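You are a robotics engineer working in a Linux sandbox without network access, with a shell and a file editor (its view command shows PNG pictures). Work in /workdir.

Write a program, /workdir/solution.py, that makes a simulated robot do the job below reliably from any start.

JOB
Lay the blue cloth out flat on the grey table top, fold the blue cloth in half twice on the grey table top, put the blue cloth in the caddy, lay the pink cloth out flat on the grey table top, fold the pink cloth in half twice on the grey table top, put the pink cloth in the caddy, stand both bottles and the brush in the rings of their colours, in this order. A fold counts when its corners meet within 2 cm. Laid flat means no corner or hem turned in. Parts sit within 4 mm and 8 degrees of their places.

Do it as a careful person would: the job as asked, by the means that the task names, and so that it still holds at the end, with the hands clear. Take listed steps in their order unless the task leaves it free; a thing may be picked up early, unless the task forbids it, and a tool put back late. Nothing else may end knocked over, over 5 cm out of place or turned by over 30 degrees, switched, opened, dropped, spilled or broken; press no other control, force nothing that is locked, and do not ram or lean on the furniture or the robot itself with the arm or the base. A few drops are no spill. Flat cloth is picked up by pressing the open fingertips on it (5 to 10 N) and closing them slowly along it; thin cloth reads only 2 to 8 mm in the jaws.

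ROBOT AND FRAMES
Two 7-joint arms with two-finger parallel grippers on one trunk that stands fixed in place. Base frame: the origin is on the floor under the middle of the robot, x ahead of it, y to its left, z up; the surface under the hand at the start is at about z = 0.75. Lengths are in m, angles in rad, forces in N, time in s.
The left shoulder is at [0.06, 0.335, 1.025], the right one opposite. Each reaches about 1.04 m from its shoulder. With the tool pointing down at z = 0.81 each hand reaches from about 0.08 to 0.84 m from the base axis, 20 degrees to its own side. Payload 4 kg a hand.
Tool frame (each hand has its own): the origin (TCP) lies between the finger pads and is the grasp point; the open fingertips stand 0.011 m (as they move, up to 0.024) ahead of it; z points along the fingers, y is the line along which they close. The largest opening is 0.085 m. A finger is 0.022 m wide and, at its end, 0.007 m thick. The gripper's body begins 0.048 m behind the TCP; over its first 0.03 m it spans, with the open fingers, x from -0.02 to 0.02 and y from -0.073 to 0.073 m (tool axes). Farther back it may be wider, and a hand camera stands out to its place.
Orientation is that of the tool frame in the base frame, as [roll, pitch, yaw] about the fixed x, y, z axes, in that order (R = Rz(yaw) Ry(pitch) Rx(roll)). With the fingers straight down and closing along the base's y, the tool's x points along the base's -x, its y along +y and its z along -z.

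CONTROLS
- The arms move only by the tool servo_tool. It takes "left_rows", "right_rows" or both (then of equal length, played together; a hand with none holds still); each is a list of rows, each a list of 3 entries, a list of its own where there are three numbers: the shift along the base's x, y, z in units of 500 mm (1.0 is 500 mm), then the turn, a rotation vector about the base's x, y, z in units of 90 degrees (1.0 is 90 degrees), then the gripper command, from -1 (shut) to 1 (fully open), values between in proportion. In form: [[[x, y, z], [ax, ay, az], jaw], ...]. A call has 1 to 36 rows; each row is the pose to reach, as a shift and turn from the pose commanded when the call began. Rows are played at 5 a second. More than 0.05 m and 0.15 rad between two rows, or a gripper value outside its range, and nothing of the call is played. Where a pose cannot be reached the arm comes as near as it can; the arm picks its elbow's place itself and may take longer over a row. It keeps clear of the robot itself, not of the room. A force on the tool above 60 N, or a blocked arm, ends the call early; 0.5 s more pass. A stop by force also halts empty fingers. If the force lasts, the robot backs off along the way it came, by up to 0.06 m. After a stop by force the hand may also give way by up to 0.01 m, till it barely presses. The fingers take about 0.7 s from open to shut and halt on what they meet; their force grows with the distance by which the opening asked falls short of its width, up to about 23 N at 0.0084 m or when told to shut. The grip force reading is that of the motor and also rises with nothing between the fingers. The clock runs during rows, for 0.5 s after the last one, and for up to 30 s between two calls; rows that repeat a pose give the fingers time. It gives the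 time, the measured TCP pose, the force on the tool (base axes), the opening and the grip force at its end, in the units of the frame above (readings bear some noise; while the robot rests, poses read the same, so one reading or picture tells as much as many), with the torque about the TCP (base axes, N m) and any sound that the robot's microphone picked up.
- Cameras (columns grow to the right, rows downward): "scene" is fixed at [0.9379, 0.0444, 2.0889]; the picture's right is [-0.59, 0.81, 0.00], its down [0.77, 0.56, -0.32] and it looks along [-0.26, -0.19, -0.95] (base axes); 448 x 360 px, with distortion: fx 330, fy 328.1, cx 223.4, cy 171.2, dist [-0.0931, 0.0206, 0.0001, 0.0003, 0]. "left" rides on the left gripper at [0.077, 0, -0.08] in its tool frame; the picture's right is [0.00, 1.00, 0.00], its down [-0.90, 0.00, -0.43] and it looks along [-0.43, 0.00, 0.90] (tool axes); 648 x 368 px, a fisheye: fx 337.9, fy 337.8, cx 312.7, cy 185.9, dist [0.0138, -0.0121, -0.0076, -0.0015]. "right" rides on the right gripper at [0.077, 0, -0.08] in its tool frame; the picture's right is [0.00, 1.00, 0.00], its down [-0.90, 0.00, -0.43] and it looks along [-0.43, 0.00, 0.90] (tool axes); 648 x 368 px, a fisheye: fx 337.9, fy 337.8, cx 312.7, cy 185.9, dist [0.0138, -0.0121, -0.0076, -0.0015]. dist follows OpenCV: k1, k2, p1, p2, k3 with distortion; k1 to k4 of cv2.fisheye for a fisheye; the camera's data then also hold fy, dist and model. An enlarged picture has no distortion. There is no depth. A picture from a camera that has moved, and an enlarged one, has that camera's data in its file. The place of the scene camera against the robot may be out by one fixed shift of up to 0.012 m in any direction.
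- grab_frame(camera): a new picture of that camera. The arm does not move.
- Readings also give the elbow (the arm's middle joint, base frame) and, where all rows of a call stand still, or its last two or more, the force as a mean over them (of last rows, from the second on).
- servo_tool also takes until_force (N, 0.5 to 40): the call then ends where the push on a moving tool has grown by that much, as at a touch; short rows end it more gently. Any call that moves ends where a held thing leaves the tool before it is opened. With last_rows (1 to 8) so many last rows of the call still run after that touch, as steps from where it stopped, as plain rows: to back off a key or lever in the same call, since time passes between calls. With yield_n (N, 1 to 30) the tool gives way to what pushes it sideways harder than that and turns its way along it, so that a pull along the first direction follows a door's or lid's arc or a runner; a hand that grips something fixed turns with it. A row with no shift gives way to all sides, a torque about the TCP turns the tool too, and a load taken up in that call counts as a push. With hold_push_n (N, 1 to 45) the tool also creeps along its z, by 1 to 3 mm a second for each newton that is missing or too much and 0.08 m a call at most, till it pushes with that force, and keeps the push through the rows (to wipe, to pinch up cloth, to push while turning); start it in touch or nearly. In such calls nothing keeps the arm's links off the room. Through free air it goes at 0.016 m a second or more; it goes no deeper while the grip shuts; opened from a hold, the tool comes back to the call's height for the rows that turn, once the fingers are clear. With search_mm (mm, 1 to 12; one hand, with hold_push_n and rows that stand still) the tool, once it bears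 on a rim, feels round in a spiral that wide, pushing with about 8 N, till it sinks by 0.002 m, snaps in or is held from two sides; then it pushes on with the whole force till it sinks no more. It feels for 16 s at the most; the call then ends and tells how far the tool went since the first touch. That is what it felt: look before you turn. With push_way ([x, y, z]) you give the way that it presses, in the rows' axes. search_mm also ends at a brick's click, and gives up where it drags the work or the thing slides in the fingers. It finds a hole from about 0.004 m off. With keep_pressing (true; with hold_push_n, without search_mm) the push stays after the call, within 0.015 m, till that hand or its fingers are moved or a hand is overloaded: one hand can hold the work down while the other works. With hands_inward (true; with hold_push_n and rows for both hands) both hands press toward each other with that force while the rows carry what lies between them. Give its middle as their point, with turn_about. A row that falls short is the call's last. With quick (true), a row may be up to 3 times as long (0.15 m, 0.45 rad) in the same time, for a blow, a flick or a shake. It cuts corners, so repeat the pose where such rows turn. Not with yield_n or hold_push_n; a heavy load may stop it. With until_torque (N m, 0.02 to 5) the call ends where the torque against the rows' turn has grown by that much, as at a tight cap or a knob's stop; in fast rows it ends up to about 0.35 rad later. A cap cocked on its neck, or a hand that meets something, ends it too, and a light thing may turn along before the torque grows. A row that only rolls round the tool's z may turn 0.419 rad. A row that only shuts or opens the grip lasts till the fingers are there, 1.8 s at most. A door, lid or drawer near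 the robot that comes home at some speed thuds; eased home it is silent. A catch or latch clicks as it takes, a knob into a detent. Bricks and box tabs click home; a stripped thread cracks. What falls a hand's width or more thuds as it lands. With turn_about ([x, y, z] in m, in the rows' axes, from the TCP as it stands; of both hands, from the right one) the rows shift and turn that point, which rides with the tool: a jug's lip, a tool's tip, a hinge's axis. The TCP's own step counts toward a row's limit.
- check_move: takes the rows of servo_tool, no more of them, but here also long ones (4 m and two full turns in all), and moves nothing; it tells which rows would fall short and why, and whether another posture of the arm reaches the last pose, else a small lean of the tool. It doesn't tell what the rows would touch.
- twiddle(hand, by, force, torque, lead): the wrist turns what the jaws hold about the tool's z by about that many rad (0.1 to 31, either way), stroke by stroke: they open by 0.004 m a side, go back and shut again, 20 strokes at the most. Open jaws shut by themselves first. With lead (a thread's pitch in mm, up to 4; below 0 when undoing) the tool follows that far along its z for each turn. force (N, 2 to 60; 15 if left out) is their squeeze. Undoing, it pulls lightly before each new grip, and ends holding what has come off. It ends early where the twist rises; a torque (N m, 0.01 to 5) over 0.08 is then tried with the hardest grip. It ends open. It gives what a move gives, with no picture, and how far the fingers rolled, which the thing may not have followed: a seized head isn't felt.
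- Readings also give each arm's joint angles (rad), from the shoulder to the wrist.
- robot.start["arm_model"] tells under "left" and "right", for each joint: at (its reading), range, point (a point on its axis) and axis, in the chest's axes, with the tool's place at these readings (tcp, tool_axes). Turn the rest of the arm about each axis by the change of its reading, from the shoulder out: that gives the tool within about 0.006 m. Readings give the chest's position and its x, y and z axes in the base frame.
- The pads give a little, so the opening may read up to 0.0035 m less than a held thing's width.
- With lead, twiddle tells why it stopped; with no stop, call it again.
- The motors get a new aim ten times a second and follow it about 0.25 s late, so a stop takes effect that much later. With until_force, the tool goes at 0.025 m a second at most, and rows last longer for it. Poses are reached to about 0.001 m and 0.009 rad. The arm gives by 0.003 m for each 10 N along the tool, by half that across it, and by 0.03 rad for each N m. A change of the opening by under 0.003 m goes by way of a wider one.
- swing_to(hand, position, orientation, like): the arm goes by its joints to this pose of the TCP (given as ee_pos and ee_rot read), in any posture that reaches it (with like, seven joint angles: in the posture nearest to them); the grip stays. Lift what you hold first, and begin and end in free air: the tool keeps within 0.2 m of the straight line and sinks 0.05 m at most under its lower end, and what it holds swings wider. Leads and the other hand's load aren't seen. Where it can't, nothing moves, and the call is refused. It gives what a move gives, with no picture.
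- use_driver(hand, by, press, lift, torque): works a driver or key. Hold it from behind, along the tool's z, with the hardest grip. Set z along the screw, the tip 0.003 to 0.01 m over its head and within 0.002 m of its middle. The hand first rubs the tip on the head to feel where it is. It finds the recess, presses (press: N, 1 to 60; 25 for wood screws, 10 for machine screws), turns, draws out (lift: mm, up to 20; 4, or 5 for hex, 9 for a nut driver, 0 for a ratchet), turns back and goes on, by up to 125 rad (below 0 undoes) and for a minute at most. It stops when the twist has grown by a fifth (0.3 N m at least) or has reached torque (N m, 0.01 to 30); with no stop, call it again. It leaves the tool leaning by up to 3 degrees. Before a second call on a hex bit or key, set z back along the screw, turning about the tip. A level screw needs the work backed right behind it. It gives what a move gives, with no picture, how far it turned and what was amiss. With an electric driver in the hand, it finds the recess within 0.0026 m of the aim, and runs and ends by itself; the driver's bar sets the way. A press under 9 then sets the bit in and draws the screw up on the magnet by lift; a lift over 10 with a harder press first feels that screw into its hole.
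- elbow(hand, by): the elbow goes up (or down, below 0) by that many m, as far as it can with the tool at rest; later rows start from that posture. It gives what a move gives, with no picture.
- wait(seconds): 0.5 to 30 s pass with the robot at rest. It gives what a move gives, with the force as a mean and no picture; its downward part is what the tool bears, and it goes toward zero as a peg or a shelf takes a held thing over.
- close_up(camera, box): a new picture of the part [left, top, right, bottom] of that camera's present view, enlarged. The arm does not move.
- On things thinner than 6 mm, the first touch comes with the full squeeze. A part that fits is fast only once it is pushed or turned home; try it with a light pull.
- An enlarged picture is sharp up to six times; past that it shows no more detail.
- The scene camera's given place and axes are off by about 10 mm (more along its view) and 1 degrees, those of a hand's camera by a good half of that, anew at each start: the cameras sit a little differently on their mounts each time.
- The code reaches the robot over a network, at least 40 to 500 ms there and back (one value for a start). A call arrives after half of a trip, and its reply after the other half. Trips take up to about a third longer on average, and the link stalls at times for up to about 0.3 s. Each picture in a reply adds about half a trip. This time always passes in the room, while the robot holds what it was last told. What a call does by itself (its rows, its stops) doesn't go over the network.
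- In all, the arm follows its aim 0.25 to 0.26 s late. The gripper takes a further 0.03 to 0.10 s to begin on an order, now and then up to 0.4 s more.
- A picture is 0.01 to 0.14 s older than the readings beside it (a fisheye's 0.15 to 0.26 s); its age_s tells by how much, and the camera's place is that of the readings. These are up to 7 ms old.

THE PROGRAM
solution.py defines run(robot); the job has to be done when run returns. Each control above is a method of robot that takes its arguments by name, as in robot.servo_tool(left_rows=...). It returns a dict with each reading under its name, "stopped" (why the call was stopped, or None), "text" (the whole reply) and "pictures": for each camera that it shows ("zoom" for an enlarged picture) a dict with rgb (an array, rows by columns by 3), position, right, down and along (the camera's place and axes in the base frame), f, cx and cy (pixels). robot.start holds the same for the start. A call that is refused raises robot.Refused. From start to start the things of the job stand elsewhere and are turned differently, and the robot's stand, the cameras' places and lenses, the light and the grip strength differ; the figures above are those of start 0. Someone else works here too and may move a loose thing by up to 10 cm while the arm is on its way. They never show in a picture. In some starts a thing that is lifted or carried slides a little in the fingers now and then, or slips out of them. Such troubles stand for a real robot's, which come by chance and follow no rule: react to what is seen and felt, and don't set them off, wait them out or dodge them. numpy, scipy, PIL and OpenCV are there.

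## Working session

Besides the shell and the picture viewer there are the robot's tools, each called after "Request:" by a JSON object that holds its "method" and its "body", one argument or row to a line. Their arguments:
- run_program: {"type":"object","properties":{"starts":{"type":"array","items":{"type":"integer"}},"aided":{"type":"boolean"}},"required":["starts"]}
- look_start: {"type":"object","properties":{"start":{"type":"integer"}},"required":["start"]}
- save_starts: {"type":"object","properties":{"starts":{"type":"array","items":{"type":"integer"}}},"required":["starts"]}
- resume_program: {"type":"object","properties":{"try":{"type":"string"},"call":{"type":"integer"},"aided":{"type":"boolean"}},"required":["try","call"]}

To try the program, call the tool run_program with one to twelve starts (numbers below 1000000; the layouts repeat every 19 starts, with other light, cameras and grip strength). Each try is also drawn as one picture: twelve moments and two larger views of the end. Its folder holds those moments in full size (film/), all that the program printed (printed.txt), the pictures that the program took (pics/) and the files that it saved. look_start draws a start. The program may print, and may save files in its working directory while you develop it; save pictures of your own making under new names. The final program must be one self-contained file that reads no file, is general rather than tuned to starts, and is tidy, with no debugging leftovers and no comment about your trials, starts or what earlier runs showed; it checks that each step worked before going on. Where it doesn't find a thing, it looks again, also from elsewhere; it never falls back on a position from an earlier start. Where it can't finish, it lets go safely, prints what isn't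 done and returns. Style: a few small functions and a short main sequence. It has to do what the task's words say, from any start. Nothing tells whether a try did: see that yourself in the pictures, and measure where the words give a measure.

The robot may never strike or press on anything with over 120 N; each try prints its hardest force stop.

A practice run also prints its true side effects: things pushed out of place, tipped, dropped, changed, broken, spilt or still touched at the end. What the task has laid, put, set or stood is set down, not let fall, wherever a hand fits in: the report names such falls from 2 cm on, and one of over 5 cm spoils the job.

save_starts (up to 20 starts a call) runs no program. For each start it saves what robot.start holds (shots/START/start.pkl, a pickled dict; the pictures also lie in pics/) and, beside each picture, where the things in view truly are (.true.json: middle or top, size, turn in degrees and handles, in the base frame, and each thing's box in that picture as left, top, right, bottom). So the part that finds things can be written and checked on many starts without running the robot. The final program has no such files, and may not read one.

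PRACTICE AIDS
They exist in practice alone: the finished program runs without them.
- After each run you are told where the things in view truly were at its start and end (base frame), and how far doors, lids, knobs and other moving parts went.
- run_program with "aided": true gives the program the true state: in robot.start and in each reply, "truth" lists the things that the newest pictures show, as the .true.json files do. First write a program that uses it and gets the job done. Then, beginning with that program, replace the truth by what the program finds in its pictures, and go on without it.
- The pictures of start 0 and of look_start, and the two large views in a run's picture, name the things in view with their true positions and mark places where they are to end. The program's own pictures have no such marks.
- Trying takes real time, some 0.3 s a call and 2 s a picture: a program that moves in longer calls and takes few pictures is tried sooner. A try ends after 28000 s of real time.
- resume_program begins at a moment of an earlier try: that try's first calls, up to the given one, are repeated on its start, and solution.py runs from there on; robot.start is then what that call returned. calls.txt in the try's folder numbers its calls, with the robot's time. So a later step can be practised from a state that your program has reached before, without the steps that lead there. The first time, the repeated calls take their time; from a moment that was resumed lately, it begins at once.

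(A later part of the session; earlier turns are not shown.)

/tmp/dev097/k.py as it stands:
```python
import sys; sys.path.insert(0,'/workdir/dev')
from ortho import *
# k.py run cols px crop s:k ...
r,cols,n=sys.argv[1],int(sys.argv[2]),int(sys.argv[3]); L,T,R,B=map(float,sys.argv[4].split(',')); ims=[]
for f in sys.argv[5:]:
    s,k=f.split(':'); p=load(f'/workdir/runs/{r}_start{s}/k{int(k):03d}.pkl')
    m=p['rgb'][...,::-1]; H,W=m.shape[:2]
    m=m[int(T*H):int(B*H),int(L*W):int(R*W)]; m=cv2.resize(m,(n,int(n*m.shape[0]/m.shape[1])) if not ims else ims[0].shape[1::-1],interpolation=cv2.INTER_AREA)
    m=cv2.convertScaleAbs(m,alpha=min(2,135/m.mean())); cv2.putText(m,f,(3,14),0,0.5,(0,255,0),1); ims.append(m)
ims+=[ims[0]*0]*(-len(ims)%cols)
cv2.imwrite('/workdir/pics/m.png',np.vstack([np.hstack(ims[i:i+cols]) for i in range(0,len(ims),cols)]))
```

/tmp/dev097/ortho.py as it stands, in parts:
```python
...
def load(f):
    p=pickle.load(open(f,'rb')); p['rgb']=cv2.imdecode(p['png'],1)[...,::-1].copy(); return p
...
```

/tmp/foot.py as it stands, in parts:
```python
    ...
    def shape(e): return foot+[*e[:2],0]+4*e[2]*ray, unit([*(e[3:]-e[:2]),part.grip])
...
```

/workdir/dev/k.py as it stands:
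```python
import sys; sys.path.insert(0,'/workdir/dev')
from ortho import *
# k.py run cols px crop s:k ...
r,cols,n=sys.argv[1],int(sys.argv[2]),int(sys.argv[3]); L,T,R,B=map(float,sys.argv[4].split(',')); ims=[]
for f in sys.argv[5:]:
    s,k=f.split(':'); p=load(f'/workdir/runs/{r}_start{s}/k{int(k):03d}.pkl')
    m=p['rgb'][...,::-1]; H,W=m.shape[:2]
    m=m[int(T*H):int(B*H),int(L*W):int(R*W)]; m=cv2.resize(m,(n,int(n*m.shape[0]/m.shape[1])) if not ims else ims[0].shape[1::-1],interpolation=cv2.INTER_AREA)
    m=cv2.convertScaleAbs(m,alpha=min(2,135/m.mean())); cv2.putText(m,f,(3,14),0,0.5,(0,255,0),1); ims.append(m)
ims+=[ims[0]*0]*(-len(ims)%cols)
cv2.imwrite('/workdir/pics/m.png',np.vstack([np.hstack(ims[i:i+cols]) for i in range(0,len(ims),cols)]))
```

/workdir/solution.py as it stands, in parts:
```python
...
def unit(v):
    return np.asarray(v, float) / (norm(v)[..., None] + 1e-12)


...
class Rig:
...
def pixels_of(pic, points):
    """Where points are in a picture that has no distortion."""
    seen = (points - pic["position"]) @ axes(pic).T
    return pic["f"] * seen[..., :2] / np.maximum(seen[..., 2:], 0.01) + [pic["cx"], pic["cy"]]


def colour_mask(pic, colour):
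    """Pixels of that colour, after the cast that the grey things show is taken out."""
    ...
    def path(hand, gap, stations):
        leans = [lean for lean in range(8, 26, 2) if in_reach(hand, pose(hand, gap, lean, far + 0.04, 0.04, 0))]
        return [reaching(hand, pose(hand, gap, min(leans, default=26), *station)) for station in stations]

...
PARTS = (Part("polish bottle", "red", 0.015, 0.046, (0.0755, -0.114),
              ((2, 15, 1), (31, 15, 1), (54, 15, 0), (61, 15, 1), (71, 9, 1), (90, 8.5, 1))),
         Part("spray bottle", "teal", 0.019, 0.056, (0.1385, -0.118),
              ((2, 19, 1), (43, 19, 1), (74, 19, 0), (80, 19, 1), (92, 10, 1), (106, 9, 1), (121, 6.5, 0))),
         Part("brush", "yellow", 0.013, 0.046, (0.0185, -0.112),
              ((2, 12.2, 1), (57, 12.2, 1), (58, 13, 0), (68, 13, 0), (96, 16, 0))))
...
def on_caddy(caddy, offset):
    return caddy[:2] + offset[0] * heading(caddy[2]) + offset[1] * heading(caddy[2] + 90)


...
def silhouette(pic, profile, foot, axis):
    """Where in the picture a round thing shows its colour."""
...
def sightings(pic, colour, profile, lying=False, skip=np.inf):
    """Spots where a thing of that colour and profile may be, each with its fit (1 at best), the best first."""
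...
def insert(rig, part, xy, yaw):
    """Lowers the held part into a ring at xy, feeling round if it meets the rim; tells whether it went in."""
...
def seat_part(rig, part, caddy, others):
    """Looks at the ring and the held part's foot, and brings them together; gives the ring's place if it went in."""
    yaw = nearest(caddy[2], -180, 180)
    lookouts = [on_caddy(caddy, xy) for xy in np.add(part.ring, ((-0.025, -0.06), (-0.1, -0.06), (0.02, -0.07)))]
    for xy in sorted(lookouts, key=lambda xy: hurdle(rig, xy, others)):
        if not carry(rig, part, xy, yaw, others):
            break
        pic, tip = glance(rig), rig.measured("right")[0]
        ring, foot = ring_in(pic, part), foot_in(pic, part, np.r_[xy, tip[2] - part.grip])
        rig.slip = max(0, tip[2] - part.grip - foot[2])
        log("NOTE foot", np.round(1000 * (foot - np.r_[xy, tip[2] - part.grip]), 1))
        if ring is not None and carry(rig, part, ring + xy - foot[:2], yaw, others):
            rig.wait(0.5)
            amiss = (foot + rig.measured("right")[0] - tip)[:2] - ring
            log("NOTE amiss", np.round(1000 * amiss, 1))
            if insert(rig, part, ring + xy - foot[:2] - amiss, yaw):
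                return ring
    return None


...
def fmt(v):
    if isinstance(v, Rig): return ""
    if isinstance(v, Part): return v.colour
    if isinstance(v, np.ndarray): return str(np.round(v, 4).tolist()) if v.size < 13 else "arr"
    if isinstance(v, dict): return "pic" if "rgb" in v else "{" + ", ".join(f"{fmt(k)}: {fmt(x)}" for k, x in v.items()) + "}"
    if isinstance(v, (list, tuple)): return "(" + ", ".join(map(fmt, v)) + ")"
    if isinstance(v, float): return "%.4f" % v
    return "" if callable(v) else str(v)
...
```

```bash
cd /workdir; for s in 122 114; do echo == $s; cut -c1-150 runs/099_start$s/log.txt | tail -n +69 | grep -v "travel\|release" | head -42; done; echo == 129; cut -c1-150 runs/099_start129/log.txt | tail -n +70 | grep -v "travel\|release\| teal\| yellow" | head -70
```

```text
== 122
   #53 pic 12 right
ring_in (pic, red) -> [0.6002, -0.3788]
part_in (pic, red, [0.6002, -0.3788]) -> [0.5532, -0.4255]
part_in (pic, teal, [0.6632, -0.3825]) -> [0.482, -0.4733]
part_in (pic, yellow, [0.5432, -0.377]) -> [0.3563, -0.467]
   #56 pic 13 right
part_in (pic, red, [0.6002, -0.3788]) -> [0.5662, -0.4342, 149.7688]
pick_part (, red, [0.5532, -0.4255], -280, [0.6002, -0.3788]) -> False
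   #60 pic 14 right
ring_in (pic, red) -> [0.6007, -0.3786]
part_in (pic, red, [0.6007, -0.3786]) -> [0.5529, -0.4256]
part_in (pic, teal, [0.6637, -0.3823]) -> [0.4821, -0.4732]
part_in (pic, yellow, [0.5437, -0.3768]) -> [0.3563, -0.467]
   #63 pic 15 right
part_in (pic, red, [0.6007, -0.3786]) -> [0.5665, -0.4342, 149.5246]
pick_part (, red, [0.5529, -0.4256], -280, [0.6007, -0.3786]) -> False
   #67 pic 16 right
ring_in (pic, red) -> [0.6004, -0.3786]
part_in (pic, red, [0.6004, -0.3786]) -> [0.5533, -0.4247]
part_in (pic, teal, [0.6634, -0.3824]) -> [0.482, -0.473]
part_in (pic, yellow, [0.5434, -0.3769]) -> [0.356, -0.4671]
   #70 pic 17 right
part_in (pic, red, [0.6004, -0.3786]) -> [0.5664, -0.4343, 149.3555]
pick_part (, red, [0.5533, -0.4247], -280, [0.6004, -0.3786]) -> False
   #74 pic 18 right
ring_in (pic, red) -> [0.6008, -0.3786]
part_in (pic, red, [0.6008, -0.3786]) -> [0.5533, -0.425]
part_in (pic, teal, [0.6638, -0.3823]) -> [0.4823, -0.4727]
part_in (pic, yellow, [0.5438, -0.3768]) -> [0.3565, -0.4665]
   #77 pic 19 right
part_in (pic, red, [0.6008, -0.3786]) -> [0.5666, -0.4342, 149.8951]
pick_part (, red, [0.5533, -0.425], -280, [0.6008, -0.3786]) -> False
   #81 pic 20 right
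ring_in (pic, red) -> [0.6003, -0.3789]
part_in (pic, red, [0.6003, -0.3789]) -> [0.5535, -0.4255]
part_in (pic, teal, [0.6633, -0.3826]) -> [0.4823, -0.4733]
part_in (pic, yellow, [0.5433, -0.3771]) -> [0.3564, -0.4672]
   #84 pic 21 right
part_in (pic, red, [0.6003, -0.3789]) -> [0.5666, -0.4343, 149.4647]
pick_part (, red, [0.5535, -0.4255], -280, [0.6003, -0.3789]) -> False
   #88 pic 22 right
ring_in (pic, red) -> [0.6007, -0.3789]
== 114
   #54 t=81 w85 set_down right 0.650 -0.477 0.844 -180 18 0 0.000 miss 1 w 0.0296 F [-1.0, -0.3, 0.5] q -0.1 0.7 0.4 1.6 -0.6 0.7 0.7 elb -0.35  
   #55 t=83 w87 lower right 0.650 -0.477 0.798 -180 18 0 0.000 miss 21 w 0.0296 F [1.0, -0.9, -0.1] q -0.1 0.7 0.3 1.6 -0.6 0.6 0.8 elb -0.36 NOTOK in
NOTE short 21.2
   #56 t=100 w109 insert right 0.650 -0.477 0.819 -179 18 0 0.000 miss 22 w 0.0297 F [-4.5, -4.6, 6.3] q -0.1 0.7 0.3 1.6 -0.6 0.6 0.8 elb -0.36 NOTOK
     TEXT right joints allow a turn about the tool's z of: [4.189, -3.665] | the right tool went since the first touch: [-0.0046, 0.009, -0.0002]
   #57 t=101 w111 lower right 0.645 -0.467 0.798 -179 18 -0 0.000 miss 2 w 0.0297 F [-0.2, -1.4, 1.4] q -0.1 0.7 0.3 1.6 -0.6 0.6 0.8 elb -0.36 NOTOK 
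NOTE search 2.2
seat_part (, red, [0.574, -0.3648, 0.4495], {teal: [0.379, -0.5549], yellow: [0.4417, -0.6441]}) -> [0.6474, -0.4783]
   #61 pic 13 right
NOTE seated ((0.8591, [-6.817, 10.4628]))
   #64 pic 14 right
ring_in (pic, red) -> [0.6424, -0.4686]
part_in (pic, red, [0.6424, -0.4686]) -> None
part_in (pic, teal, [0.7054, -0.4721]) -> [0.3793, -0.5558]
part_in (pic, yellow, [0.5854, -0.467]) -> [0.4412, -0.6444]
   #67 pic 15 right
part_in (pic, red, [0.6424, -0.4686]) -> [0.6408, -0.4647]
   #70 pic 16 right
part_in (pic, red, [0.6424, -0.4686]) -> None
pick_part (, red, [0.6408, -0.4647], -180, [0.6424, -0.4686]) -> False
   #74 pic 17 right
ring_in (pic, red) -> [0.6435, -0.4689]
part_in (pic, red, [0.6435, -0.4689]) -> None
part_in (pic, teal, [0.7065, -0.4724]) -> [0.3793, -0.5554]
part_in (pic, yellow, [0.5864, -0.4674]) -> [0.4416, -0.6443]
   #77 pic 18 right
part_in (pic, red, [0.6435, -0.4689]) -> None
   #80 pic 19 right
part_in (pic, red, [0.6435, -0.4689]) -> None
   #83 pic 20 right
part_in (pic, red, [0.6435, -0.4689]) -> None
   #86 pic 21 right
part_in (pic, red, [0.6435, -0.4689]) -> None
   #89 pic 22 left
part_in (pic, red, [0.6435, -0.4689]) -> None
NOTE CRASH <run_path>.Unfinished: the polish bottle or its ring is not to be seen
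Traceback (most recent call last):
  File "solution.py", line 1404, in run
    try: _run(Spy(robot))
         ~~~~^^^^^^^^^^^^
  File "solution.py", line 1333, in run
    caddy = stand_part(rig, part, caddy)
== 129
NOTE knock polish bottle
   #58 t=127 w153 run right 0.491 -0.497 0.900 -180 18 0 0.000 miss 1 w 0.0001 F [-0.9, -0.2, -0.2] q -0.1 0.3 0.4 2.0 -0.5 0.6 0.9 elb -0.35  
   #61 pic 13 right
ring_in (pic, red) -> [0.648, -0.3263]
part_in (pic, red, [0.648, -0.3263]) -> [0.5126, -0.4463, -59.313]
   #64 pic 14 right
   #66 t=146 w165 lower right 0.539 -0.490 0.757 -59 0 0 0.054 miss 1 w 0.0539 F [-0.1, 0.6, 1.0] q -0.2 0.8 0.2 1.6 -0.2 0.7 2.6 elb -0.40  
   #67 t=149 w167 grasp right 0.539 -0.490 0.757 -59 0 0 0.000 miss 1 w 0.0295 F [-0.1, 0.5, 0.0] q -0.2 0.8 0.2 1.6 -0.2 0.7 2.6 elb -0.40  
WIDTHS [0.0295]
   #68 t=152 w168 raise_part right 0.483 0.028 0.777 -49 0 0 0.000 miss 530 w 0.0 F [-0.2, 0.4, 0.7] q -0.2 0.6 0.2 1.5 -0.1 1.0 2.5 elb -0.38 NOTOK i
     TEXT right joints allow a turn about the tool's z of: [6.283, -1.396] | stopped in row 8 (right hand): the held thing left the tool; the commande
raise_part (, red, [0.5126, -0.4463, -59.313], [0.4829, 0.0278]) -> None
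   #72 pic 15 right
ring_in (pic, red) -> [0.6482, -0.3268]
part_in (pic, red, [0.6482, -0.3268]) -> [0.5311, -0.4825, 294.4865]
   #75 pic 16 right
   #77 t=173 w182 lower right 0.552 -0.529 0.757 -66 0 0 0.054 miss 2 w 0.0544 F [0.2, 0.1, -0.1] q -0.2 0.8 0.3 1.5 -0.3 0.8 2.7 elb -0.39  
   #78 t=176 w183 grasp right 0.552 -0.529 0.757 -66 0 0 0.000 miss 1 w 0.0298 F [0.7, 0.4, -0.3] q -0.2 0.8 0.3 1.5 -0.3 0.8 2.7 elb -0.39  
WIDTHS [0.0298]
  SOUND heard: thud
   #79 t=184 w189 raise_part right 0.483 0.027 0.777 -49 0 0 0.000 miss 112 w 0.0 F [-1.2, 0.1, -0.1] q 0.9 0.7 0.3 1.3 -0.2 1.2 1.7 elb -0.13 NOTOK i
     TEXT right joints allow a turn about the tool's z of: [5.411, -2.094] | heard: thud | stopped in row 36 (right hand): the held thing left the too
raise_part (, red, [0.5311, -0.4825, 294.4865], [0.4831, 0.0273]) -> None
   #83 pic 17 right
ring_in (pic, red) -> [0.6483, -0.3269]
part_in (pic, red, [0.6483, -0.3269]) -> None
   #86 pic 18 right
part_in (pic, red, [0.6483, -0.3269]) -> None
   #89 pic 19 right
part_in (pic, red, [0.6483, -0.3269]) -> None
   #92 pic 20 right
part_in (pic, red, [0.6483, -0.3269]) -> None
   #95 pic 21 right
part_in (pic, red, [0.6483, -0.3269]) -> [0.5126, -0.0208]
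   #98 pic 22 right
part_in (pic, red, [0.6483, -0.3269]) -> [0.4976, -0.0109, 317.9205]
pick_part (, red, [0.5126, -0.0208], -180, [0.6483, -0.3269]) -> False
   #102 pic 23 right
ring_in (pic, red) -> [0.6481, -0.3264]
part_in (pic, red, [0.6481, -0.3264]) -> None
   #105 pic 24 right
part_in (pic, red, [0.6481, -0.3264]) -> None
   #108 pic 25 right
part_in (pic, red, [0.6481, -0.3264]) -> None
   #111 pic 26 right
part_in (pic, red, [0.6481, -0.3264]) -> None
   #114 pic 27 right
part_in (pic, red, [0.6481, -0.3264]) -> [0.5128, -0.0211]
   #117 pic 28 right
part_in (pic, red, [0.6481, -0.3264]) -> [0.498, -0.011, 317.7264]
pick_part (, red, [0.5128, -0.0211], -180, [0.6481, -0.3264]) -> False
   #121 pic 29 right
ring_in (pic, red) -> [0.648, -0.3263]
part_in (pic, red, [0.648, -0.3263]) -> None
   #124 pic 30 right
part_in (pic, red, [0.648, -0.3263]) -> None
   #127 pic 31 right
part_in (pic, red, [0.648, -0.3263]) -> None
   #130 pic 32 right
part_in (pic, red, [0.648, -0.3263]) -> None
   #133 pic 33 right
part_in (pic, red, [0.648, -0.3263]) -> [0.5127, -0.0212]
   #136 pic 34 right
part_in (pic, red, [0.648, -0.3263]) -> [0.4983, -0.0109, 317.242]
pick_part (, red, [0.5127, -0.0212], -180, [0.648, -0.3263]) -> False
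   #140 pic 35 right
ring_in (pic, red) -> [0.6479, -0.3266]
part_in (pic, red, [0.6479, -0.3266]) -> None
   #143 pic 36 right
part_in (pic, red, [0.6479, -0.3266]) -> None
```

```bash
cd /workdir; python3 dev/k.py 099 3 600 0,0,1,1 122:12 122:13 122:14 114:12 114:13 114:14; cat dev/ortho.py | head -30; cat dev/debug.py
```

```text
import sys,glob,pickle,cv2,numpy as np,os
def load(f):
    p=pickle.load(open(f,'rb')); p['rgb']=cv2.imdecode(p['png'],1)[...,::-1].copy(); return p
def proj(p,P):
    d=P-p['position']; z=d@p['along']
    return np.stack([p['cx']+p['f']*(d@p['right'])/z,p['cy']+p['f']*(d@p['down'])/z],-1)
def ortho(p,n=360,span=0.5):
    h,w=p['rgb'].shape[:2]
    d=p['along']+p['right']*(w/2-p['cx'])/p['f']+p['down']*(h*0.45-p['cy'])/p['f']
    c=p['position']+d*(0.752-p['position'][2])/d[2]
    if 'centre' in p: c=p['centre']
    g=(np.arange(n)-n/2)*span/n
    P=np.stack(np.broadcast_arrays(c[0]-g[:,None],c[1]-g[None,:],0.752),-1)
    m=cv2.remap(cv2.GaussianBlur(p['rgb'][...,::-1],(0,0),0.6),proj(p,P).astype(np.float32),None,cv2.INTER_LINEAR)
    px=lambda q:(int(round((c[1]-q[1])*n/span+n/2)),int(round((c[0]-q[0])*n/span+n/2)))
    for t in p.get('truth') or []:
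        for i,q in enumerate(t.get('own_corners',[])):
            cv2.circle(m,px(q),3,(0,255,255),1); cv2.putText(m,str(i),px(q),0,0.4,(0,255,255),1)
    for q in p.get('marks',[]):
        cv2.drawMarker(m,px(q),(0,255,0),cv2.MARKER_CROSS,9)
    return m
if __name__=='__main__':
    cols,n=int(sys.argv[1]),int(sys.argv[2]); ims=[]
    for f in sys.argv[3:]:
        m=ortho(load(f),n); cv2.putText(m,f.split('start')[-1][:-4],(3,12),0,0.45,(0,255,0),1); ims.append(m)
    ims+=[ims[0]*0]*(-len(ims)%cols)
    cv2.imwrite('/workdir/pics/m.png',np.vstack([np.hstack(ims[i:i+cols]) for i in range(0,len(ims),cols)]))


# ---- practice only
import time, pickle, sys
LOG = open("log.txt", "w")
KEPT = []
def log(*a):
    print(*a, file=LOG, flush=True)
def truth(name, things=None):
    return next((t for t in (things or KEPT[-1]["truth"] or []) if t["name"] == name), None)
def dump():
    pickle.dump(KEPT[-1], open("k%03d.pkl" % (len(KEPT) - 1), "wb"))
def fmt(v):
    if isinstance(v, Rig): return ""
    if isinstance(v, Part): return v.colour
    if isinstance(v, np.ndarray): return str(np.round(v, 4).tolist()) if v.size < 13 else "arr"
    if isinstance(v, dict): return "pic" if "rgb" in v else "{" + ", ".join(f"{fmt(k)}: {fmt(x)}" for k, x in v.items()) + "}"
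    if isinstance(v, (list, tuple)): return "(" + ", ".join(map(fmt, v)) + ")"
    if isinstance(v, float): return "%.4f" % v
    return "" if callable(v) else str(v)
class Spy:
    def __init__(self, robot):
        self.r, self.start, self.Refused, self.n, self.t0 = robot, robot.start, robot.Refused, 0, time.time()
    def __getattr__(self, name):
        def call(**k):
            r = getattr(self.r, name)(**k); self.n += 1; self.last = r
            if name in ("swing_to", "elbow"): log("  SWING", k, r[k["hand"] + "_elbow"])
            for line in r["text"].split("\n"):
                if "leant" in line or "sound" in line or "heard" in line or "thud" in line: log("  SOUND", line)
            return r
        return call
_move, _picture = Rig.move, Rig.picture
def move(self, paths, *a, **k):
    ok = _move(self, paths, *a, **k)
    for h, p in paths.items():
        log("   #%d t=%.0f w%.0f" % (self.robot.n, self.reply["time"], time.time() - self.robot.t0), sys._getframe(1).f_code.co_name, h, "%.3f %.3f %.3f %.0f %.0f %.0f %.3f" % tuple(p[-1]), "miss %.0f" % (1000 * self.miss(h, p[-1])), "w", self.width(h), "F", self.reply[h + "_wrist_force"], "q", *np.round(self.reply[h + "_joint angles"], 1), "elb %.2f" % self.reply[h + "_elbow"][1], "" if ok else "NOTOK", (self.reply["stopped"] or "")[8:80])
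    if not ok and "until_force" not in k: log("     TEXT", " | ".join(l for l in self.reply["text"].split("\n") if not l.startswith(("left_", "right_", "chest", "time")))[:500])
    return ok
def picture(self, camera, box=None):
    pic = _picture(self, camera, box)
    if KEPT: KEPT[-1] = None
    KEPT.append({**{k: v for k, v in pic.items() if k != "rgb"}, "camera": camera, "truth": self.robot.last.get("truth"), "png": cv2.imencode(".jpg", pic["rgb"][..., ::-1], [cv2.IMWRITE_JPEG_QUALITY, 97, cv2.IMWRITE_JPEG_SAMPLING_FACTOR, cv2.IMWRITE_JPEG_SAMPLING_FACTOR_444])[1], "call": self.robot.n, "by": [sys._getframe(i).f_code.co_name for i in (1, 2, 3)]})
    log("   #%d pic" % self.robot.n, len(KEPT) - 1, camera); dump()
    return pic
Rig.move, Rig.picture = move, picture
def trace(name, after=None):
    f = globals().get(name)
    if f is None: return
    def g(*a, **k):
        r = f(*a, **k)
        log(name, fmt(a), "->", fmt(r))
        if after: after(a, r)
        return r
    globals()[name] = g
def after_see(a, r):
    t = truth(a[1] + " cloth") or {}
    KEPT[-1].update(centre=middle(r), colour=a[1]); dump()
    log("SEEN k%03d #%d t=%.0f %s cover %.2f" % (len(KEPT) - 1, a[0].robot.n, a[0].reply["time"], a[1], area(r) / 0.26 ** 2), [np.round(np.array(v) * 1000).astype(int).tolist() for v in box_faults(r, fit_box(r))], t.get("own_corners"), t.get("lies_open"), t.get("top_z"))
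def after_pinch(a, r):
    log("WIDTHS", [a[0].width(h) for h in a[1]])
    if KEPT: KEPT[-1].setdefault("marks", []).extend(p[-1][:2] for p in a[1].values()); KEPT[-1]["note"] = " ".join("%s%.1f" % (h[0], 1000 * a[0].width(h)) for h in a[1]); dump()
trace("see_cloth", after_see); trace("gather", after_pinch); trace("calibrate", lambda a, r: log("MOUNT", fmt(a[0].mount)))
for _n in ("spread", "locate_cloth", "part_in", "ring_in", "caddy_in", "pick_part", "seat_part", "raise_part"): trace(_n)
_run = run
def run(robot):
    try: _run(Spy(robot))
    except Exception:
        import traceback; log("NOTE CRASH", traceback.format_exc().split("\n")[-2]); log(traceback.format_exc())
def peek(rig):
    rig.picture("scene")
    log("NOTE peek #%d" % rig.robot.n, [(t.get("own_corners")) for t in KEPT[-1]["truth"] or [] if t["name"] == COLOUR + " cloth"], [np.round(rig.measured(h)[0], 3).tolist() for h in HANDS])
    for h in (): cv2.imwrite("p%03d%s.png" % (rig.robot.n, h[0]), rig.robot.close_up(camera=h, box=[193, 128, 433, 368])["pictures"]["zoom"]["rgb"][..., ::-1])
def snap(rig, h):
    cv2.imwrite("p%03d%s.png" % (rig.robot.n, h[0]), rig.robot.close_up(camera=h, box=[193, 100, 433, 340])["pictures"]["zoom"]["rgb"][..., ::-1])
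def watch(rig, xy, height=0.13):
    rig.move({"left": [reaching("left", make_pose(np.add(xy, (0, 0.2)), height, 270, (0, -45), OPEN))]}, **BRISK)
def side(rig):
    m = rig.robot.close_up(camera="left", box=[213, 130, 413, 330])["pictures"]["zoom"]["rgb"][::-1, ::-1, ::-1]
    cv2.imwrite("p%03ds.png" % rig.robot.n, m)
    log("NOTE peek #%d" % rig.robot.n, [(t.get("own_corners")) for t in rig.robot.last.get("truth") or [] if t["name"] == COLOUR + " cloth"], np.round(rig.measured("right")[0], 3).tolist())
def snap(rig, h):
    cv2.imwrite("p%03d%s.png" % (rig.robot.n, h[0]), rig.robot.close_up(camera=h, box=[193, 100, 433, 340])["pictures"]["zoom"]["rgb"][..., ::-1])
    log("NOTE peek #%d" % (rig.robot.n - 1), [(t.get("own_corners")) for t in rig.robot.last.get("truth") or [] if t["name"] == COLOUR + " cloth"], np.round(rig.measured(h)[0], 3).tolist())
SNAP = [193, 100, 433, 340]
def snap(rig, h):
    cv2.imwrite("p%03d%s.png" % (rig.robot.n, h[0]), rig.robot.close_up(camera=h, box=SNAP)["pictures"]["zoom"]["rgb"][..., ::-1])
    log("NOTE peek #%d" % (rig.robot.n - 1), [(t.get("own_corners")) for t in rig.robot.last.get("truth") or [] if t["name"] == COLOUR + " cloth"], np.round(rig.measured(h)[0], 3).tolist())
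```

View /workdir/pics/m.png

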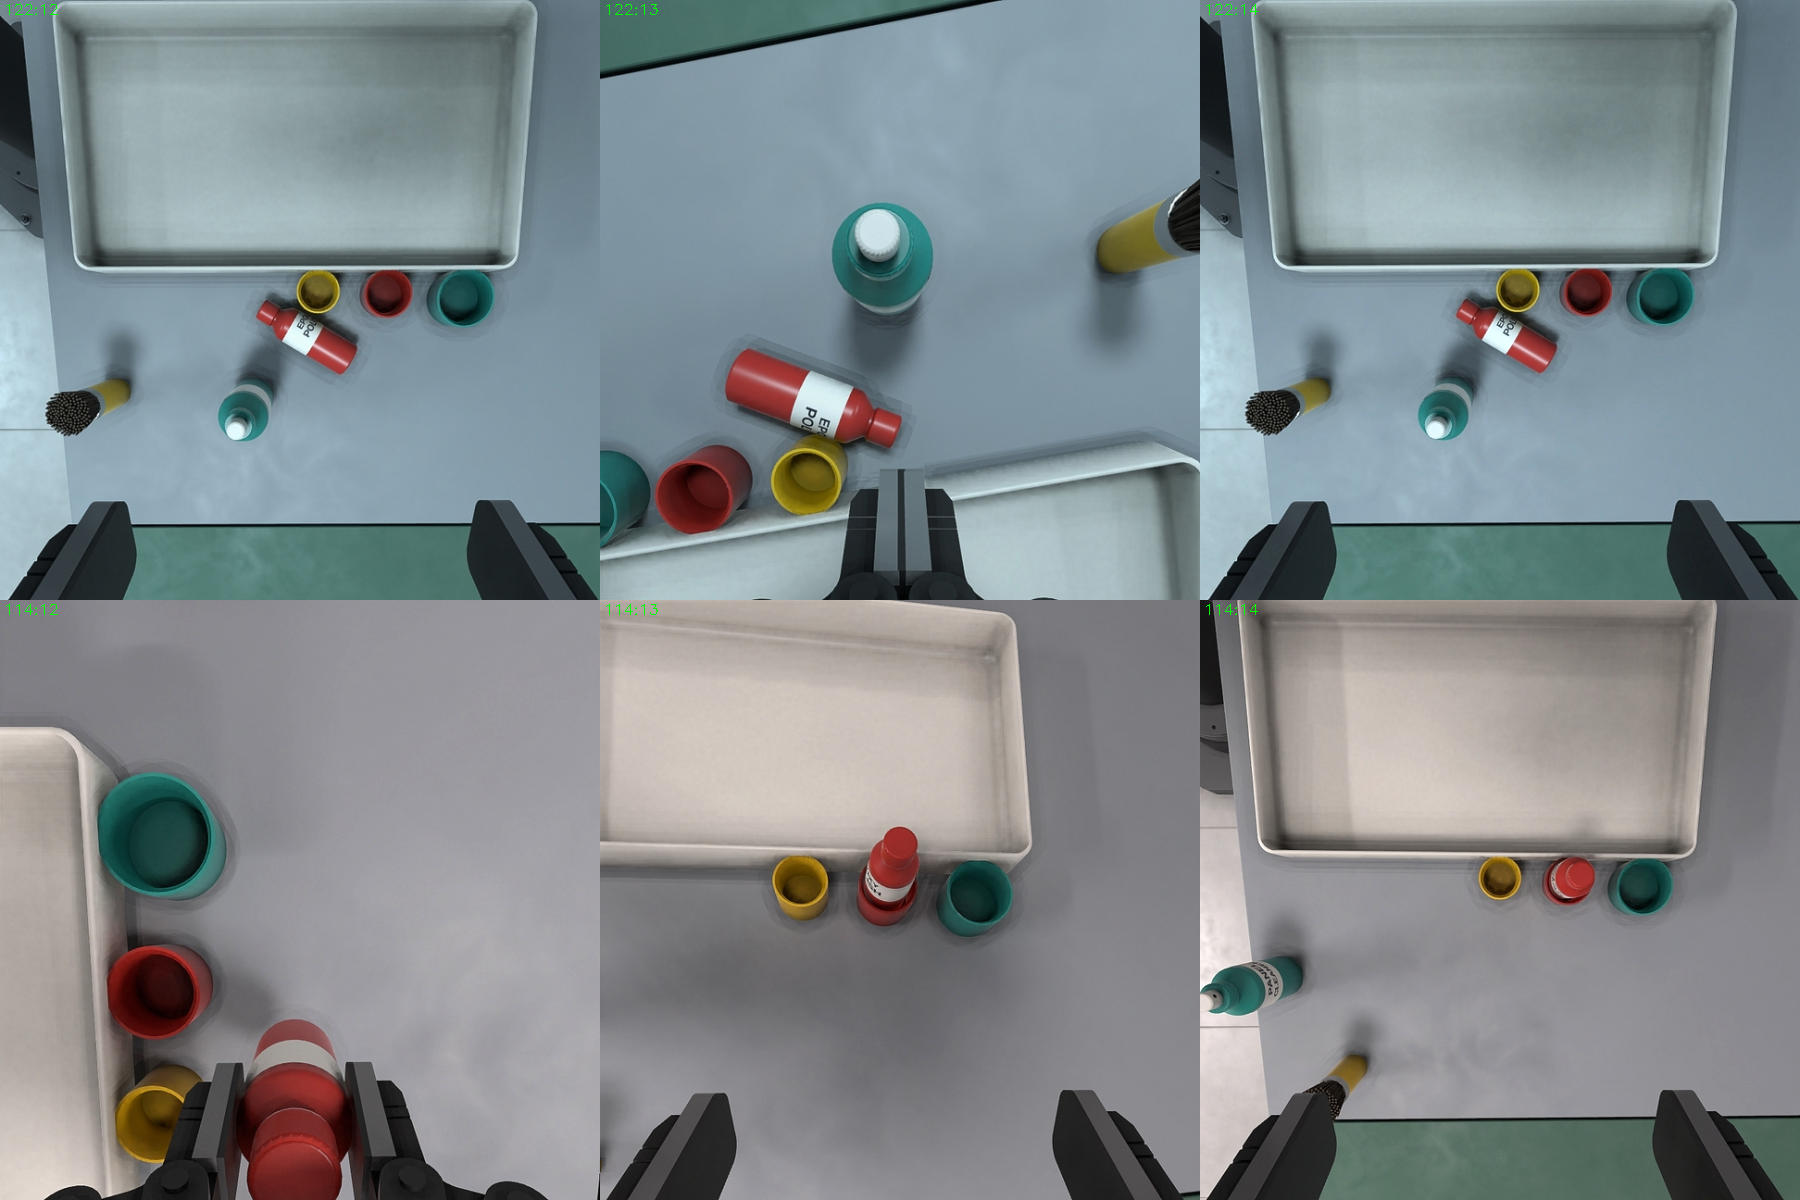

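```bash
cd /workdir; cat > dev/t1.py <<'E'
import sys,time; sys.path.insert(0,'/workdir/dev'); sys.path.insert(0,'/workdir')
from ortho import load
import solution as S, numpy as np, cv2
for s,k,ring in ((122,12,(0.6002,-0.3788)),(129,21,(0.648,-0.3263)),(122,9,(0.6,-0.3786)),(114,15,(0.6424,-0.4686))):
    p=load(f'runs/099_start{s}/k{k:03d}.pkl'); print(s,k,p['rgb'].shape)
    for ly in (False,True):
        t=time.time(); r=S.sightings(p,'red',S.PARTS[0].profile,ly,np.array(ring)); print(ly,'%.1fs'%(time.time()-t),S.fmt(r[:2]))
p=load('runs/099_start114/k012.pkl')
H=p['rgb'].shape[0]
x,y=int(295/600*H),int(430/600*H)
hsv=cv2.cvtColor(p['rgb'],cv2.COLOR_RGB2HSV)
print(hsv[y-25:y+25:3,x])
print(S.colour_mask(p,'red')[y-25:y+25:3,x])
E
python3 dev/t1.py; rm -f log.txt; grep -h "NOTE foot\|NOTE short\|NOTE amiss\|NOTE search" runs/099_start*/log.txt | tr '\n' ' ' | sed 's/NOTE foot/\nfoot/g'; grep -h "went since" runs/099_start*/log.txt | sed 's/.*first touch//' | cut -c1-200
```

```text
122 12 (648, 648, 3)
False 0.1s ((0.7756, [0.5532, -0.4254]), (0.7605, [0.5527, -0.4248]))
True 0.7s ((0.7747, [0.5662, -0.4346, 149.9598]), (0.7686, [0.5663, -0.4353, 149.2474]))
129 21 (648, 648, 3)
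False 0.1s ((0.7591, [0.5126, -0.0207]), (0.7541, [0.5127, -0.0209]))
True 0.7s ((0.7860, [0.4984, -0.0109, 317.2868]), (0.7852, [0.4981, -0.0111, 317.763]))
122 9 (648, 648, 3)
False 0.1s ((0.8509, [0.4134, -0.5277]), (0.8496, [0.4134, -0.5277]))
True 0.6s ((0.5608, [0.4073, -0.5332, 236.2636]), (0.5603, [0.4063, -0.5322, 240.4326]))
114 15 (648, 648, 3)
False 0.0s ((0.6879, [0.6408, -0.4646]), (0.4183, [0.653, -0.443]))
True 0.3s ((0.6679, [0.6809, -0.3793, 248.3546]), (0.5321, [0.6635, -0.43, 237.928]))
[[120   4 125]
 [140   6 122]
 [120   4 119]
 [120   4 122]
 [160  12 126]
 [179 110 107]
 [  0 112 109]
 [179 118 108]
 [  0 114 107]
 [179 119 107]
 [179 120 106]
 [179 120 106]
 [  5  38 147]
 [ 19  15 136]
 [ 19  15 135]
 [ 13  13 134]
 [ 24  10 133]]
[0 0 0 0 0 1 1 1 1 1 1 1 0 0 0 0 0]

foot [0. 0. 0.] NOTE amiss [ 1.3 -1.3] NOTE short 21.2 NOTE search 2.2 
foot [-0.1  0.3  0. ] NOTE amiss [-0.5 -0.1] NOTE short 2.3 
foot [-2.1 -0.3  0. ] 
foot [-1.2  1.7  0. ] NOTE amiss [ 0.1 -1.9] NOTE short 1.8 
foot [-0.6 -0.   0. ] NOTE amiss [-1.4  1.1] NOTE short 28.4 NOTE search 1.8 
foot [-0.6 -1.   0. ] NOTE amiss [-1.2 -0.5] NOTE short 1.6 
foot [-1.8  0.3  0. ] NOTE amiss [-0.1 -1.2] NOTE short 2.0 
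foot [ 2.6 -0.4  0. ] NOTE amiss [-3.  -0.4] NOTE short 2.2 
foot [-0.4  0.2  0. ] NOTE amiss [-0.2  0.1] NOTE short 2.3 
foot [ 0.4 -0.4  0. ] NOTE amiss [-1.5  0.4] NOTE short 0.3 
foot [ 1.3 -0.3  0. ] NOTE amiss [-0.8  0.1] NOTE short 2.5 
foot [0.6 1.4 0. ] NOTE amiss [0.5 0.8] NOTE short 2.3 
foot [1.4 1.7 0. ] NOTE amiss [ 0.2 -0.4] NOTE short 2.7 
foot [ 5.2  1.2 -7. ] NOTE amiss [ 0.2 -0.4] NOTE short 6.9 
foot [-0.3 -0.4  0. ] NOTE amiss [-0.   0.5] NOTE short 1.4 
foot [-0.2 -0.3  0. ] NOTE amiss [-0.6 -0.5] NOTE short 24.4 NOTE search 0.2 
foot [0.  0.3 0. ] NOTE amiss [-0.1  0.6] NOTE short 2.3 
foot [ 0.2 -0.3  0. ] NOTE amiss [0.4 0.6] NOTE short 4.2 
foot [-0.8  1.3  0. ] NOTE amiss [ 0.1 -0.2] NOTE short 4.3 
foot [1.4 0.3 0. ] NOTE amiss [-0.6  2.1] NOTE short 28.2 NOTE search 2.6 
foot [-2.7  1.5  0. ] NOTE amiss [0.6 1. ] NOTE short 26.7 NOTE search 2.0 
foot [2.5 1.8 0. ] NOTE amiss [-0.2  0.2] NOTE short 29.0 NOTE search 2.2 
foot [2.2 0.1 0. ] NOTE amiss [ 0.4 -0. ] NOTE short 27.4 NOTE search 3.0 
foot [-0.7  1.   0. ] NOTE amiss [ 0.4 -0.7] NOTE short 2.3 
foot [1.1 1.5 0. ] NOTE amiss [-2.2 -0.7] NOTE short 2.7 
foot [ 0.6 -0.6  0. ] NOTE amiss [-1.3  0. ] NOTE short 2.4 
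foot [-2.2  2.2  0. ] NOTE amiss [0.3 0.6] NOTE short 2.2 
foot [-1.2 -0.4  0. ] NOTE amiss [0.6 0.3] NOTE short 1.4 
foot [-1.1  1.5  0. ] NOTE amiss [ 0.6 -0.3] NOTE short 2.2 : [-0.0046, 0.009, -0.0002]
: [-0.0001, 0.0016, -0.0263] | stopped in row 3 (right hand): it sank and bears again, or is held from two sides; the commanded pose is now the measured one
: [-0.0007, -0.0018, -0.0243] | stopped in row 3 (right hand): it sank and bears again, or is held from two sides; the commanded pose is now the measured one
: [0.0003, 0.0005, -0.0247] | stopped in row 3 (right hand): it sank and bears again, or is held from two sides; the commanded pose is now the measured one
: [-0.0012, -0.002, -0.0248] | stopped in row 3 (right hand): it sank and bears again, or is held from two sides; the commanded pose is now the measured one
: [-0.0024, 0.0016, -0.0267] | stopped in row 3 (right hand): it sank and bears again, or is held from two sides; the commanded pose is now the measured one
: [-0.0012, -0.0004, -0.0244] | stopped in row 3 (right hand): it sank and bears again, or is held from two sides; the commanded pose is now the measured one
```

```bash
cd /workdir; grep -h "NOTE seated" runs/099_start*/log.txt | tr '\n' ' ' | sed 's/NOTE seated//g'; echo; cat > dev/t2.py <<'E'
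import sys,time; sys.path.insert(0,'/workdir/dev'); sys.path.insert(0,'/workdir')
from ortho import load
from solution import *
p=load('runs/099_start114/k012.pkl'); part=PARTS[0]
print([ (t['name'],t.get('middle') or t.get('top') or t) for t in p['truth'] if 'polish' in t['name']])
print([t for t in p['truth'] if 'polish' in t['name'] or 'caddy' in t['name']])
xy=on_caddy(np.array([0.574,-0.3648,0.4495]),np.add(part.ring,(-0.025,-0.06))); foot=np.r_[xy,0.848-part.grip]; pic=p
mask = colour_mask(pic, 'red')
gain = cv2.GaussianBlur(mask - np.float32(0.5), (0, 0), 2)
row=int(pixels_of(pic, foot + part.grip * Z)[1]); gain[row:] = 0
ims=[]
for slip in (0,0.007,0.014):
    def misfit(error):
        axis = unit([*error[2:], part.grip])
        return -gain[silhouette(pic, part.profile, foot + [*error[:2], -slip], axis) > 0].sum()
    fit = minimize(misfit, np.zeros(4), method="Nelder-Mead", options=dict(initial_simplex=0.003 * np.eye(5, 4), maxfev=200))
    print(slip,fit.fun,fit.x*1000, misfit(np.zeros(4)))
    im=pic['rgb'][...,::-1].copy()
    for e,c in ((fit.x,(0,255,0)),(np.zeros(4),(255,0,0))):
        s=silhouette(pic, part.profile, foot + [*e[:2], -slip], unit([*e[2:], part.grip]))
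        cv2.drawContours(im,cv2.findContours(s,1,1)[0],-1,c,1)
    im[row]=255
    ims.append(cv2.resize(im[400:648,200:448],None,fx=2,fy=2))
cv2.imwrite('pics/m.png',np.hstack(ims))
E
python3 dev/t2.py; rm -f log.txt
```

```text
 ((0.8591, [-6.817, 10.4628]))  ((0.8896, [1.3021, -1.4354]))  ((0.8328, [1.7722, -1.8702]))  ((0.9007, [1.7659, -1.7486]))  ((0.8618, [1.1783, 3.1268]))  ((0.8379, [-0.0403, -1.1235]))  ((0.9013, [0.0128, -1.4814]))  ((0.8736, [0.7729, 1.0179]))  ((0.8228, [0.6992, 0.1321]))  ((0.8519, [-0.4692, -0.1939]))  ((0.8972, [-0.1043, -0.567]))  ((0.8384, [-0.7418, -0.8198]))  ((0.8995, [-0.6112, -0.6607]))  ((0.8747, [1.7807, 0.8878]))  ((0.8208, [0.7698, 0.0537]))  ((0.9099, [0.8259, -0.9639]))  ((0.8853, [-1.2484, 0.9918]))  ((0.8355, [0.0349, 0.5159]))  ((0.9141, [-0.9225, -0.0929]))  ((0.8463, [-1.093, -2.1194]))  ((0.8039, [-2.1149, 0.2857]))  ((0.8913, [-2.6635, -1.0818]))  ((0.9050, [-0.2133, 1.162]))  ((0.8030, [0.634, 0.8819]))  ((0.8916, [0.4359, 0.3914]))  ((0.8850, [0.5564, -0.1692]))  ((0.8187, [1.0187, 0.4412]))  ((0.8685, [0.338, -0.201])) 
[('polish bottle', {'name': 'polish bottle', 'centre': [0.626, -0.538, 0.844], 'size': [0.03, 0.03, 0.09], 'yaw': -87.0, 'tilt': 0, 'foot_top_z': [0.799, 0.889]})]
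[{'name': 'caddy', 'top': [0.572, -0.365, 0.754], 'size': [0.18, 0.344], 'yaw': -90.0}, {'name': 'polish bottle', 'centre': [0.626, -0.538, 0.844], 'size': [0.03, 0.03, 0.09], 'yaw': -87.0, 'tilt': 0, 'foot_top_z': [0.799, 0.889]}, {'name': 'panel caddy', 'centre': [0.572, -0.388, 0.77], 'size': [0.237, 0.355, 0.04], 'yaw': -90.0, 'tilt': 0, 'foot_top_z': [0.75, 0.79]}]
0 -2145.842529296875 [ 0.20119104 -0.03127148 -0.79816089 -0.32546616] -2046.7668
0.007 -2126.6533203125 [-0.94137486 -0.05576128 -1.47510554 -0.34093153] -1541.4497
0.014 -2101.6357421875 [-1.91867793  0.03592946 -2.23721159 -0.28396401] -968.6181
```

View /workdir/pics/m.png

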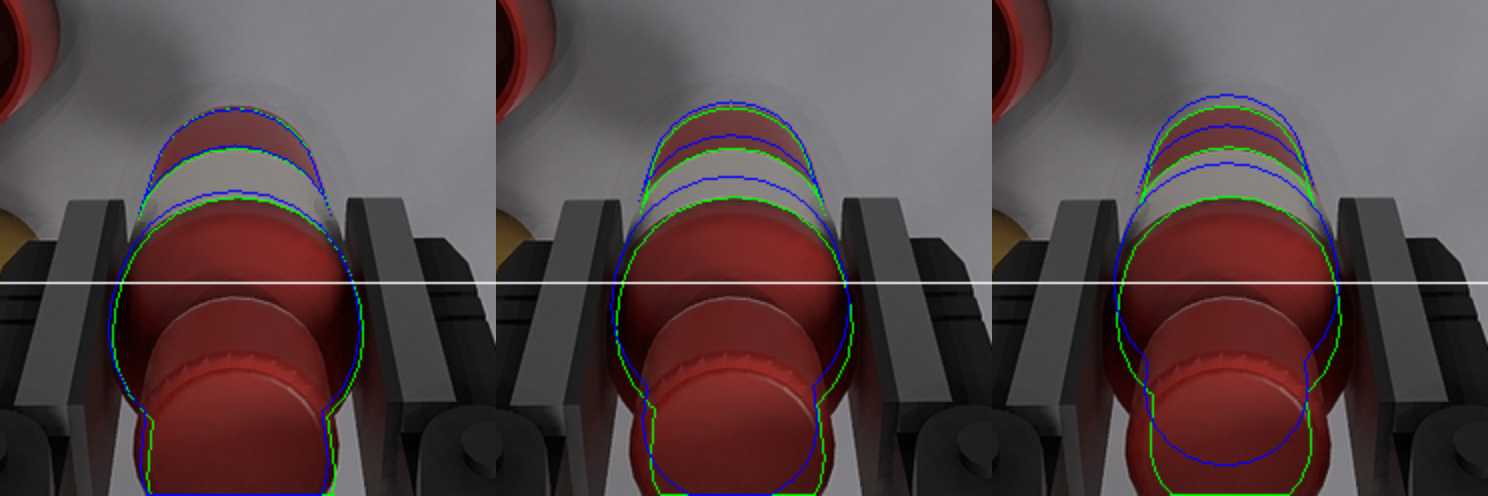

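```bash
cd /workdir; grep -h -B1 "NOTE short 2[0-9]\." runs/099_start*/log.txt | grep -v "^--" | cut -c1-120; grep -h -B1 "NOTE short [0-9]\." runs/099_start*/log.txt | grep -v "^--\|NOTE" | cut -c60-120 | head -8; cat runs/099_start122/printed.txt | head; grep -n "thud" -r runs/099_start*/log.txt runs/098_start*/log.txt | cut -c1-80
```

```text
   #55 t=83 w87 lower right 0.650 -0.477 0.798 -180 18 0 0.000 miss 21 w 0.0296 F [1.0, -0.9, -0.1] q -0.1 0.7 0.3 1.6 -
NOTE short 21.2
   #98 t=158 w158 lower right 0.545 -0.428 0.798 -180 18 0 0.000 miss 28 w 0.0315 F [0.0, 0.1, 0.2] q -0.4 0.5 -0.1 2.0 
NOTE short 28.4
   #119 t=273 w261 lower right 0.767 -0.382 0.808 -180 18 0 0.000 miss 24 w 0.0373 F [-0.7, -0.6, -0.9] q 0.2 0.9 0.7 1.
NOTE short 24.4
   #136 t=251 w271 lower right 0.495 -0.279 0.798 -180 18 0 0.000 miss 28 w 0.0311 F [0.2, 1.4, 2.7] q -0.2 0.5 -0.5 2.2
NOTE short 28.2
   #96 t=177 w191 lower right 0.656 -0.430 0.798 -180 18 -0 0.000 miss 27 w 0.0294 F [-0.8, 0.0, 0.2] q 0.3 0.8 0.9 1.6 
NOTE short 26.7
   #118 t=216 w226 lower right 0.716 -0.439 0.808 -180 18 -0 0.000 miss 29 w 0.0379 F [0.0, 1.0, 0.1] q 0.0 0.8 0.4 1.4 
NOTE short 29.0
   #140 t=256 w264 lower right 0.593 -0.428 0.798 -180 18 -0 0.000 miss 27 w 0.0302 F [-0.2, 0.3, 0.3] q -0.5 0.6 -0.4 1
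NOTE short 27.4
.000 miss 2 w 0.0296 F [0.1, -0.2, 0.7] q 0.0 0.7 0.4 1.8 -0.
0.000 miss 2 w 0.0379 F [-0.3, -0.1, 0.4] q -0.2 0.7 -0.0 1.6
.000 miss 2 w 0.0299 F [-0.1, 0.0, 0.9] q 0.2 0.6 0.1 2.0 -0.
0.000 miss 2 w 0.0376 F [0.0, -0.4, 0.3] q -0.5 0.9 -1.1 1.8 
 0.000 miss 2 w 0.0308 F [-0.1, 0.2, 0.0] q 0.0 0.5 -0.2 2.2 
 0.000 miss 2 w 0.0294 F [0.4, 0.4, -0.1] q 0.2 0.7 0.4 1.7 -
0 0.000 miss 1 w 0.0377 F [0.6, 0.3, -0.8] q 0.1 0.8 0.3 1.4 
0 0.000 miss 3 w 0.0312 F [-0.4, -0.3, 0.1] q 0.0 0.6 0.1 1.9
runs/099_start122/log.txt:63:  SOUND heard: thud
runs/099_start122/log.txt:65:     TEXT right joints allow a turn about the tool'
runs/099_start129/log.txt:104:  SOUND heard: thud
runs/099_start129/log.txt:106:     TEXT right joints allow a turn about the toolgrep: runs/098_start*/log.txt: No such file or directory
```

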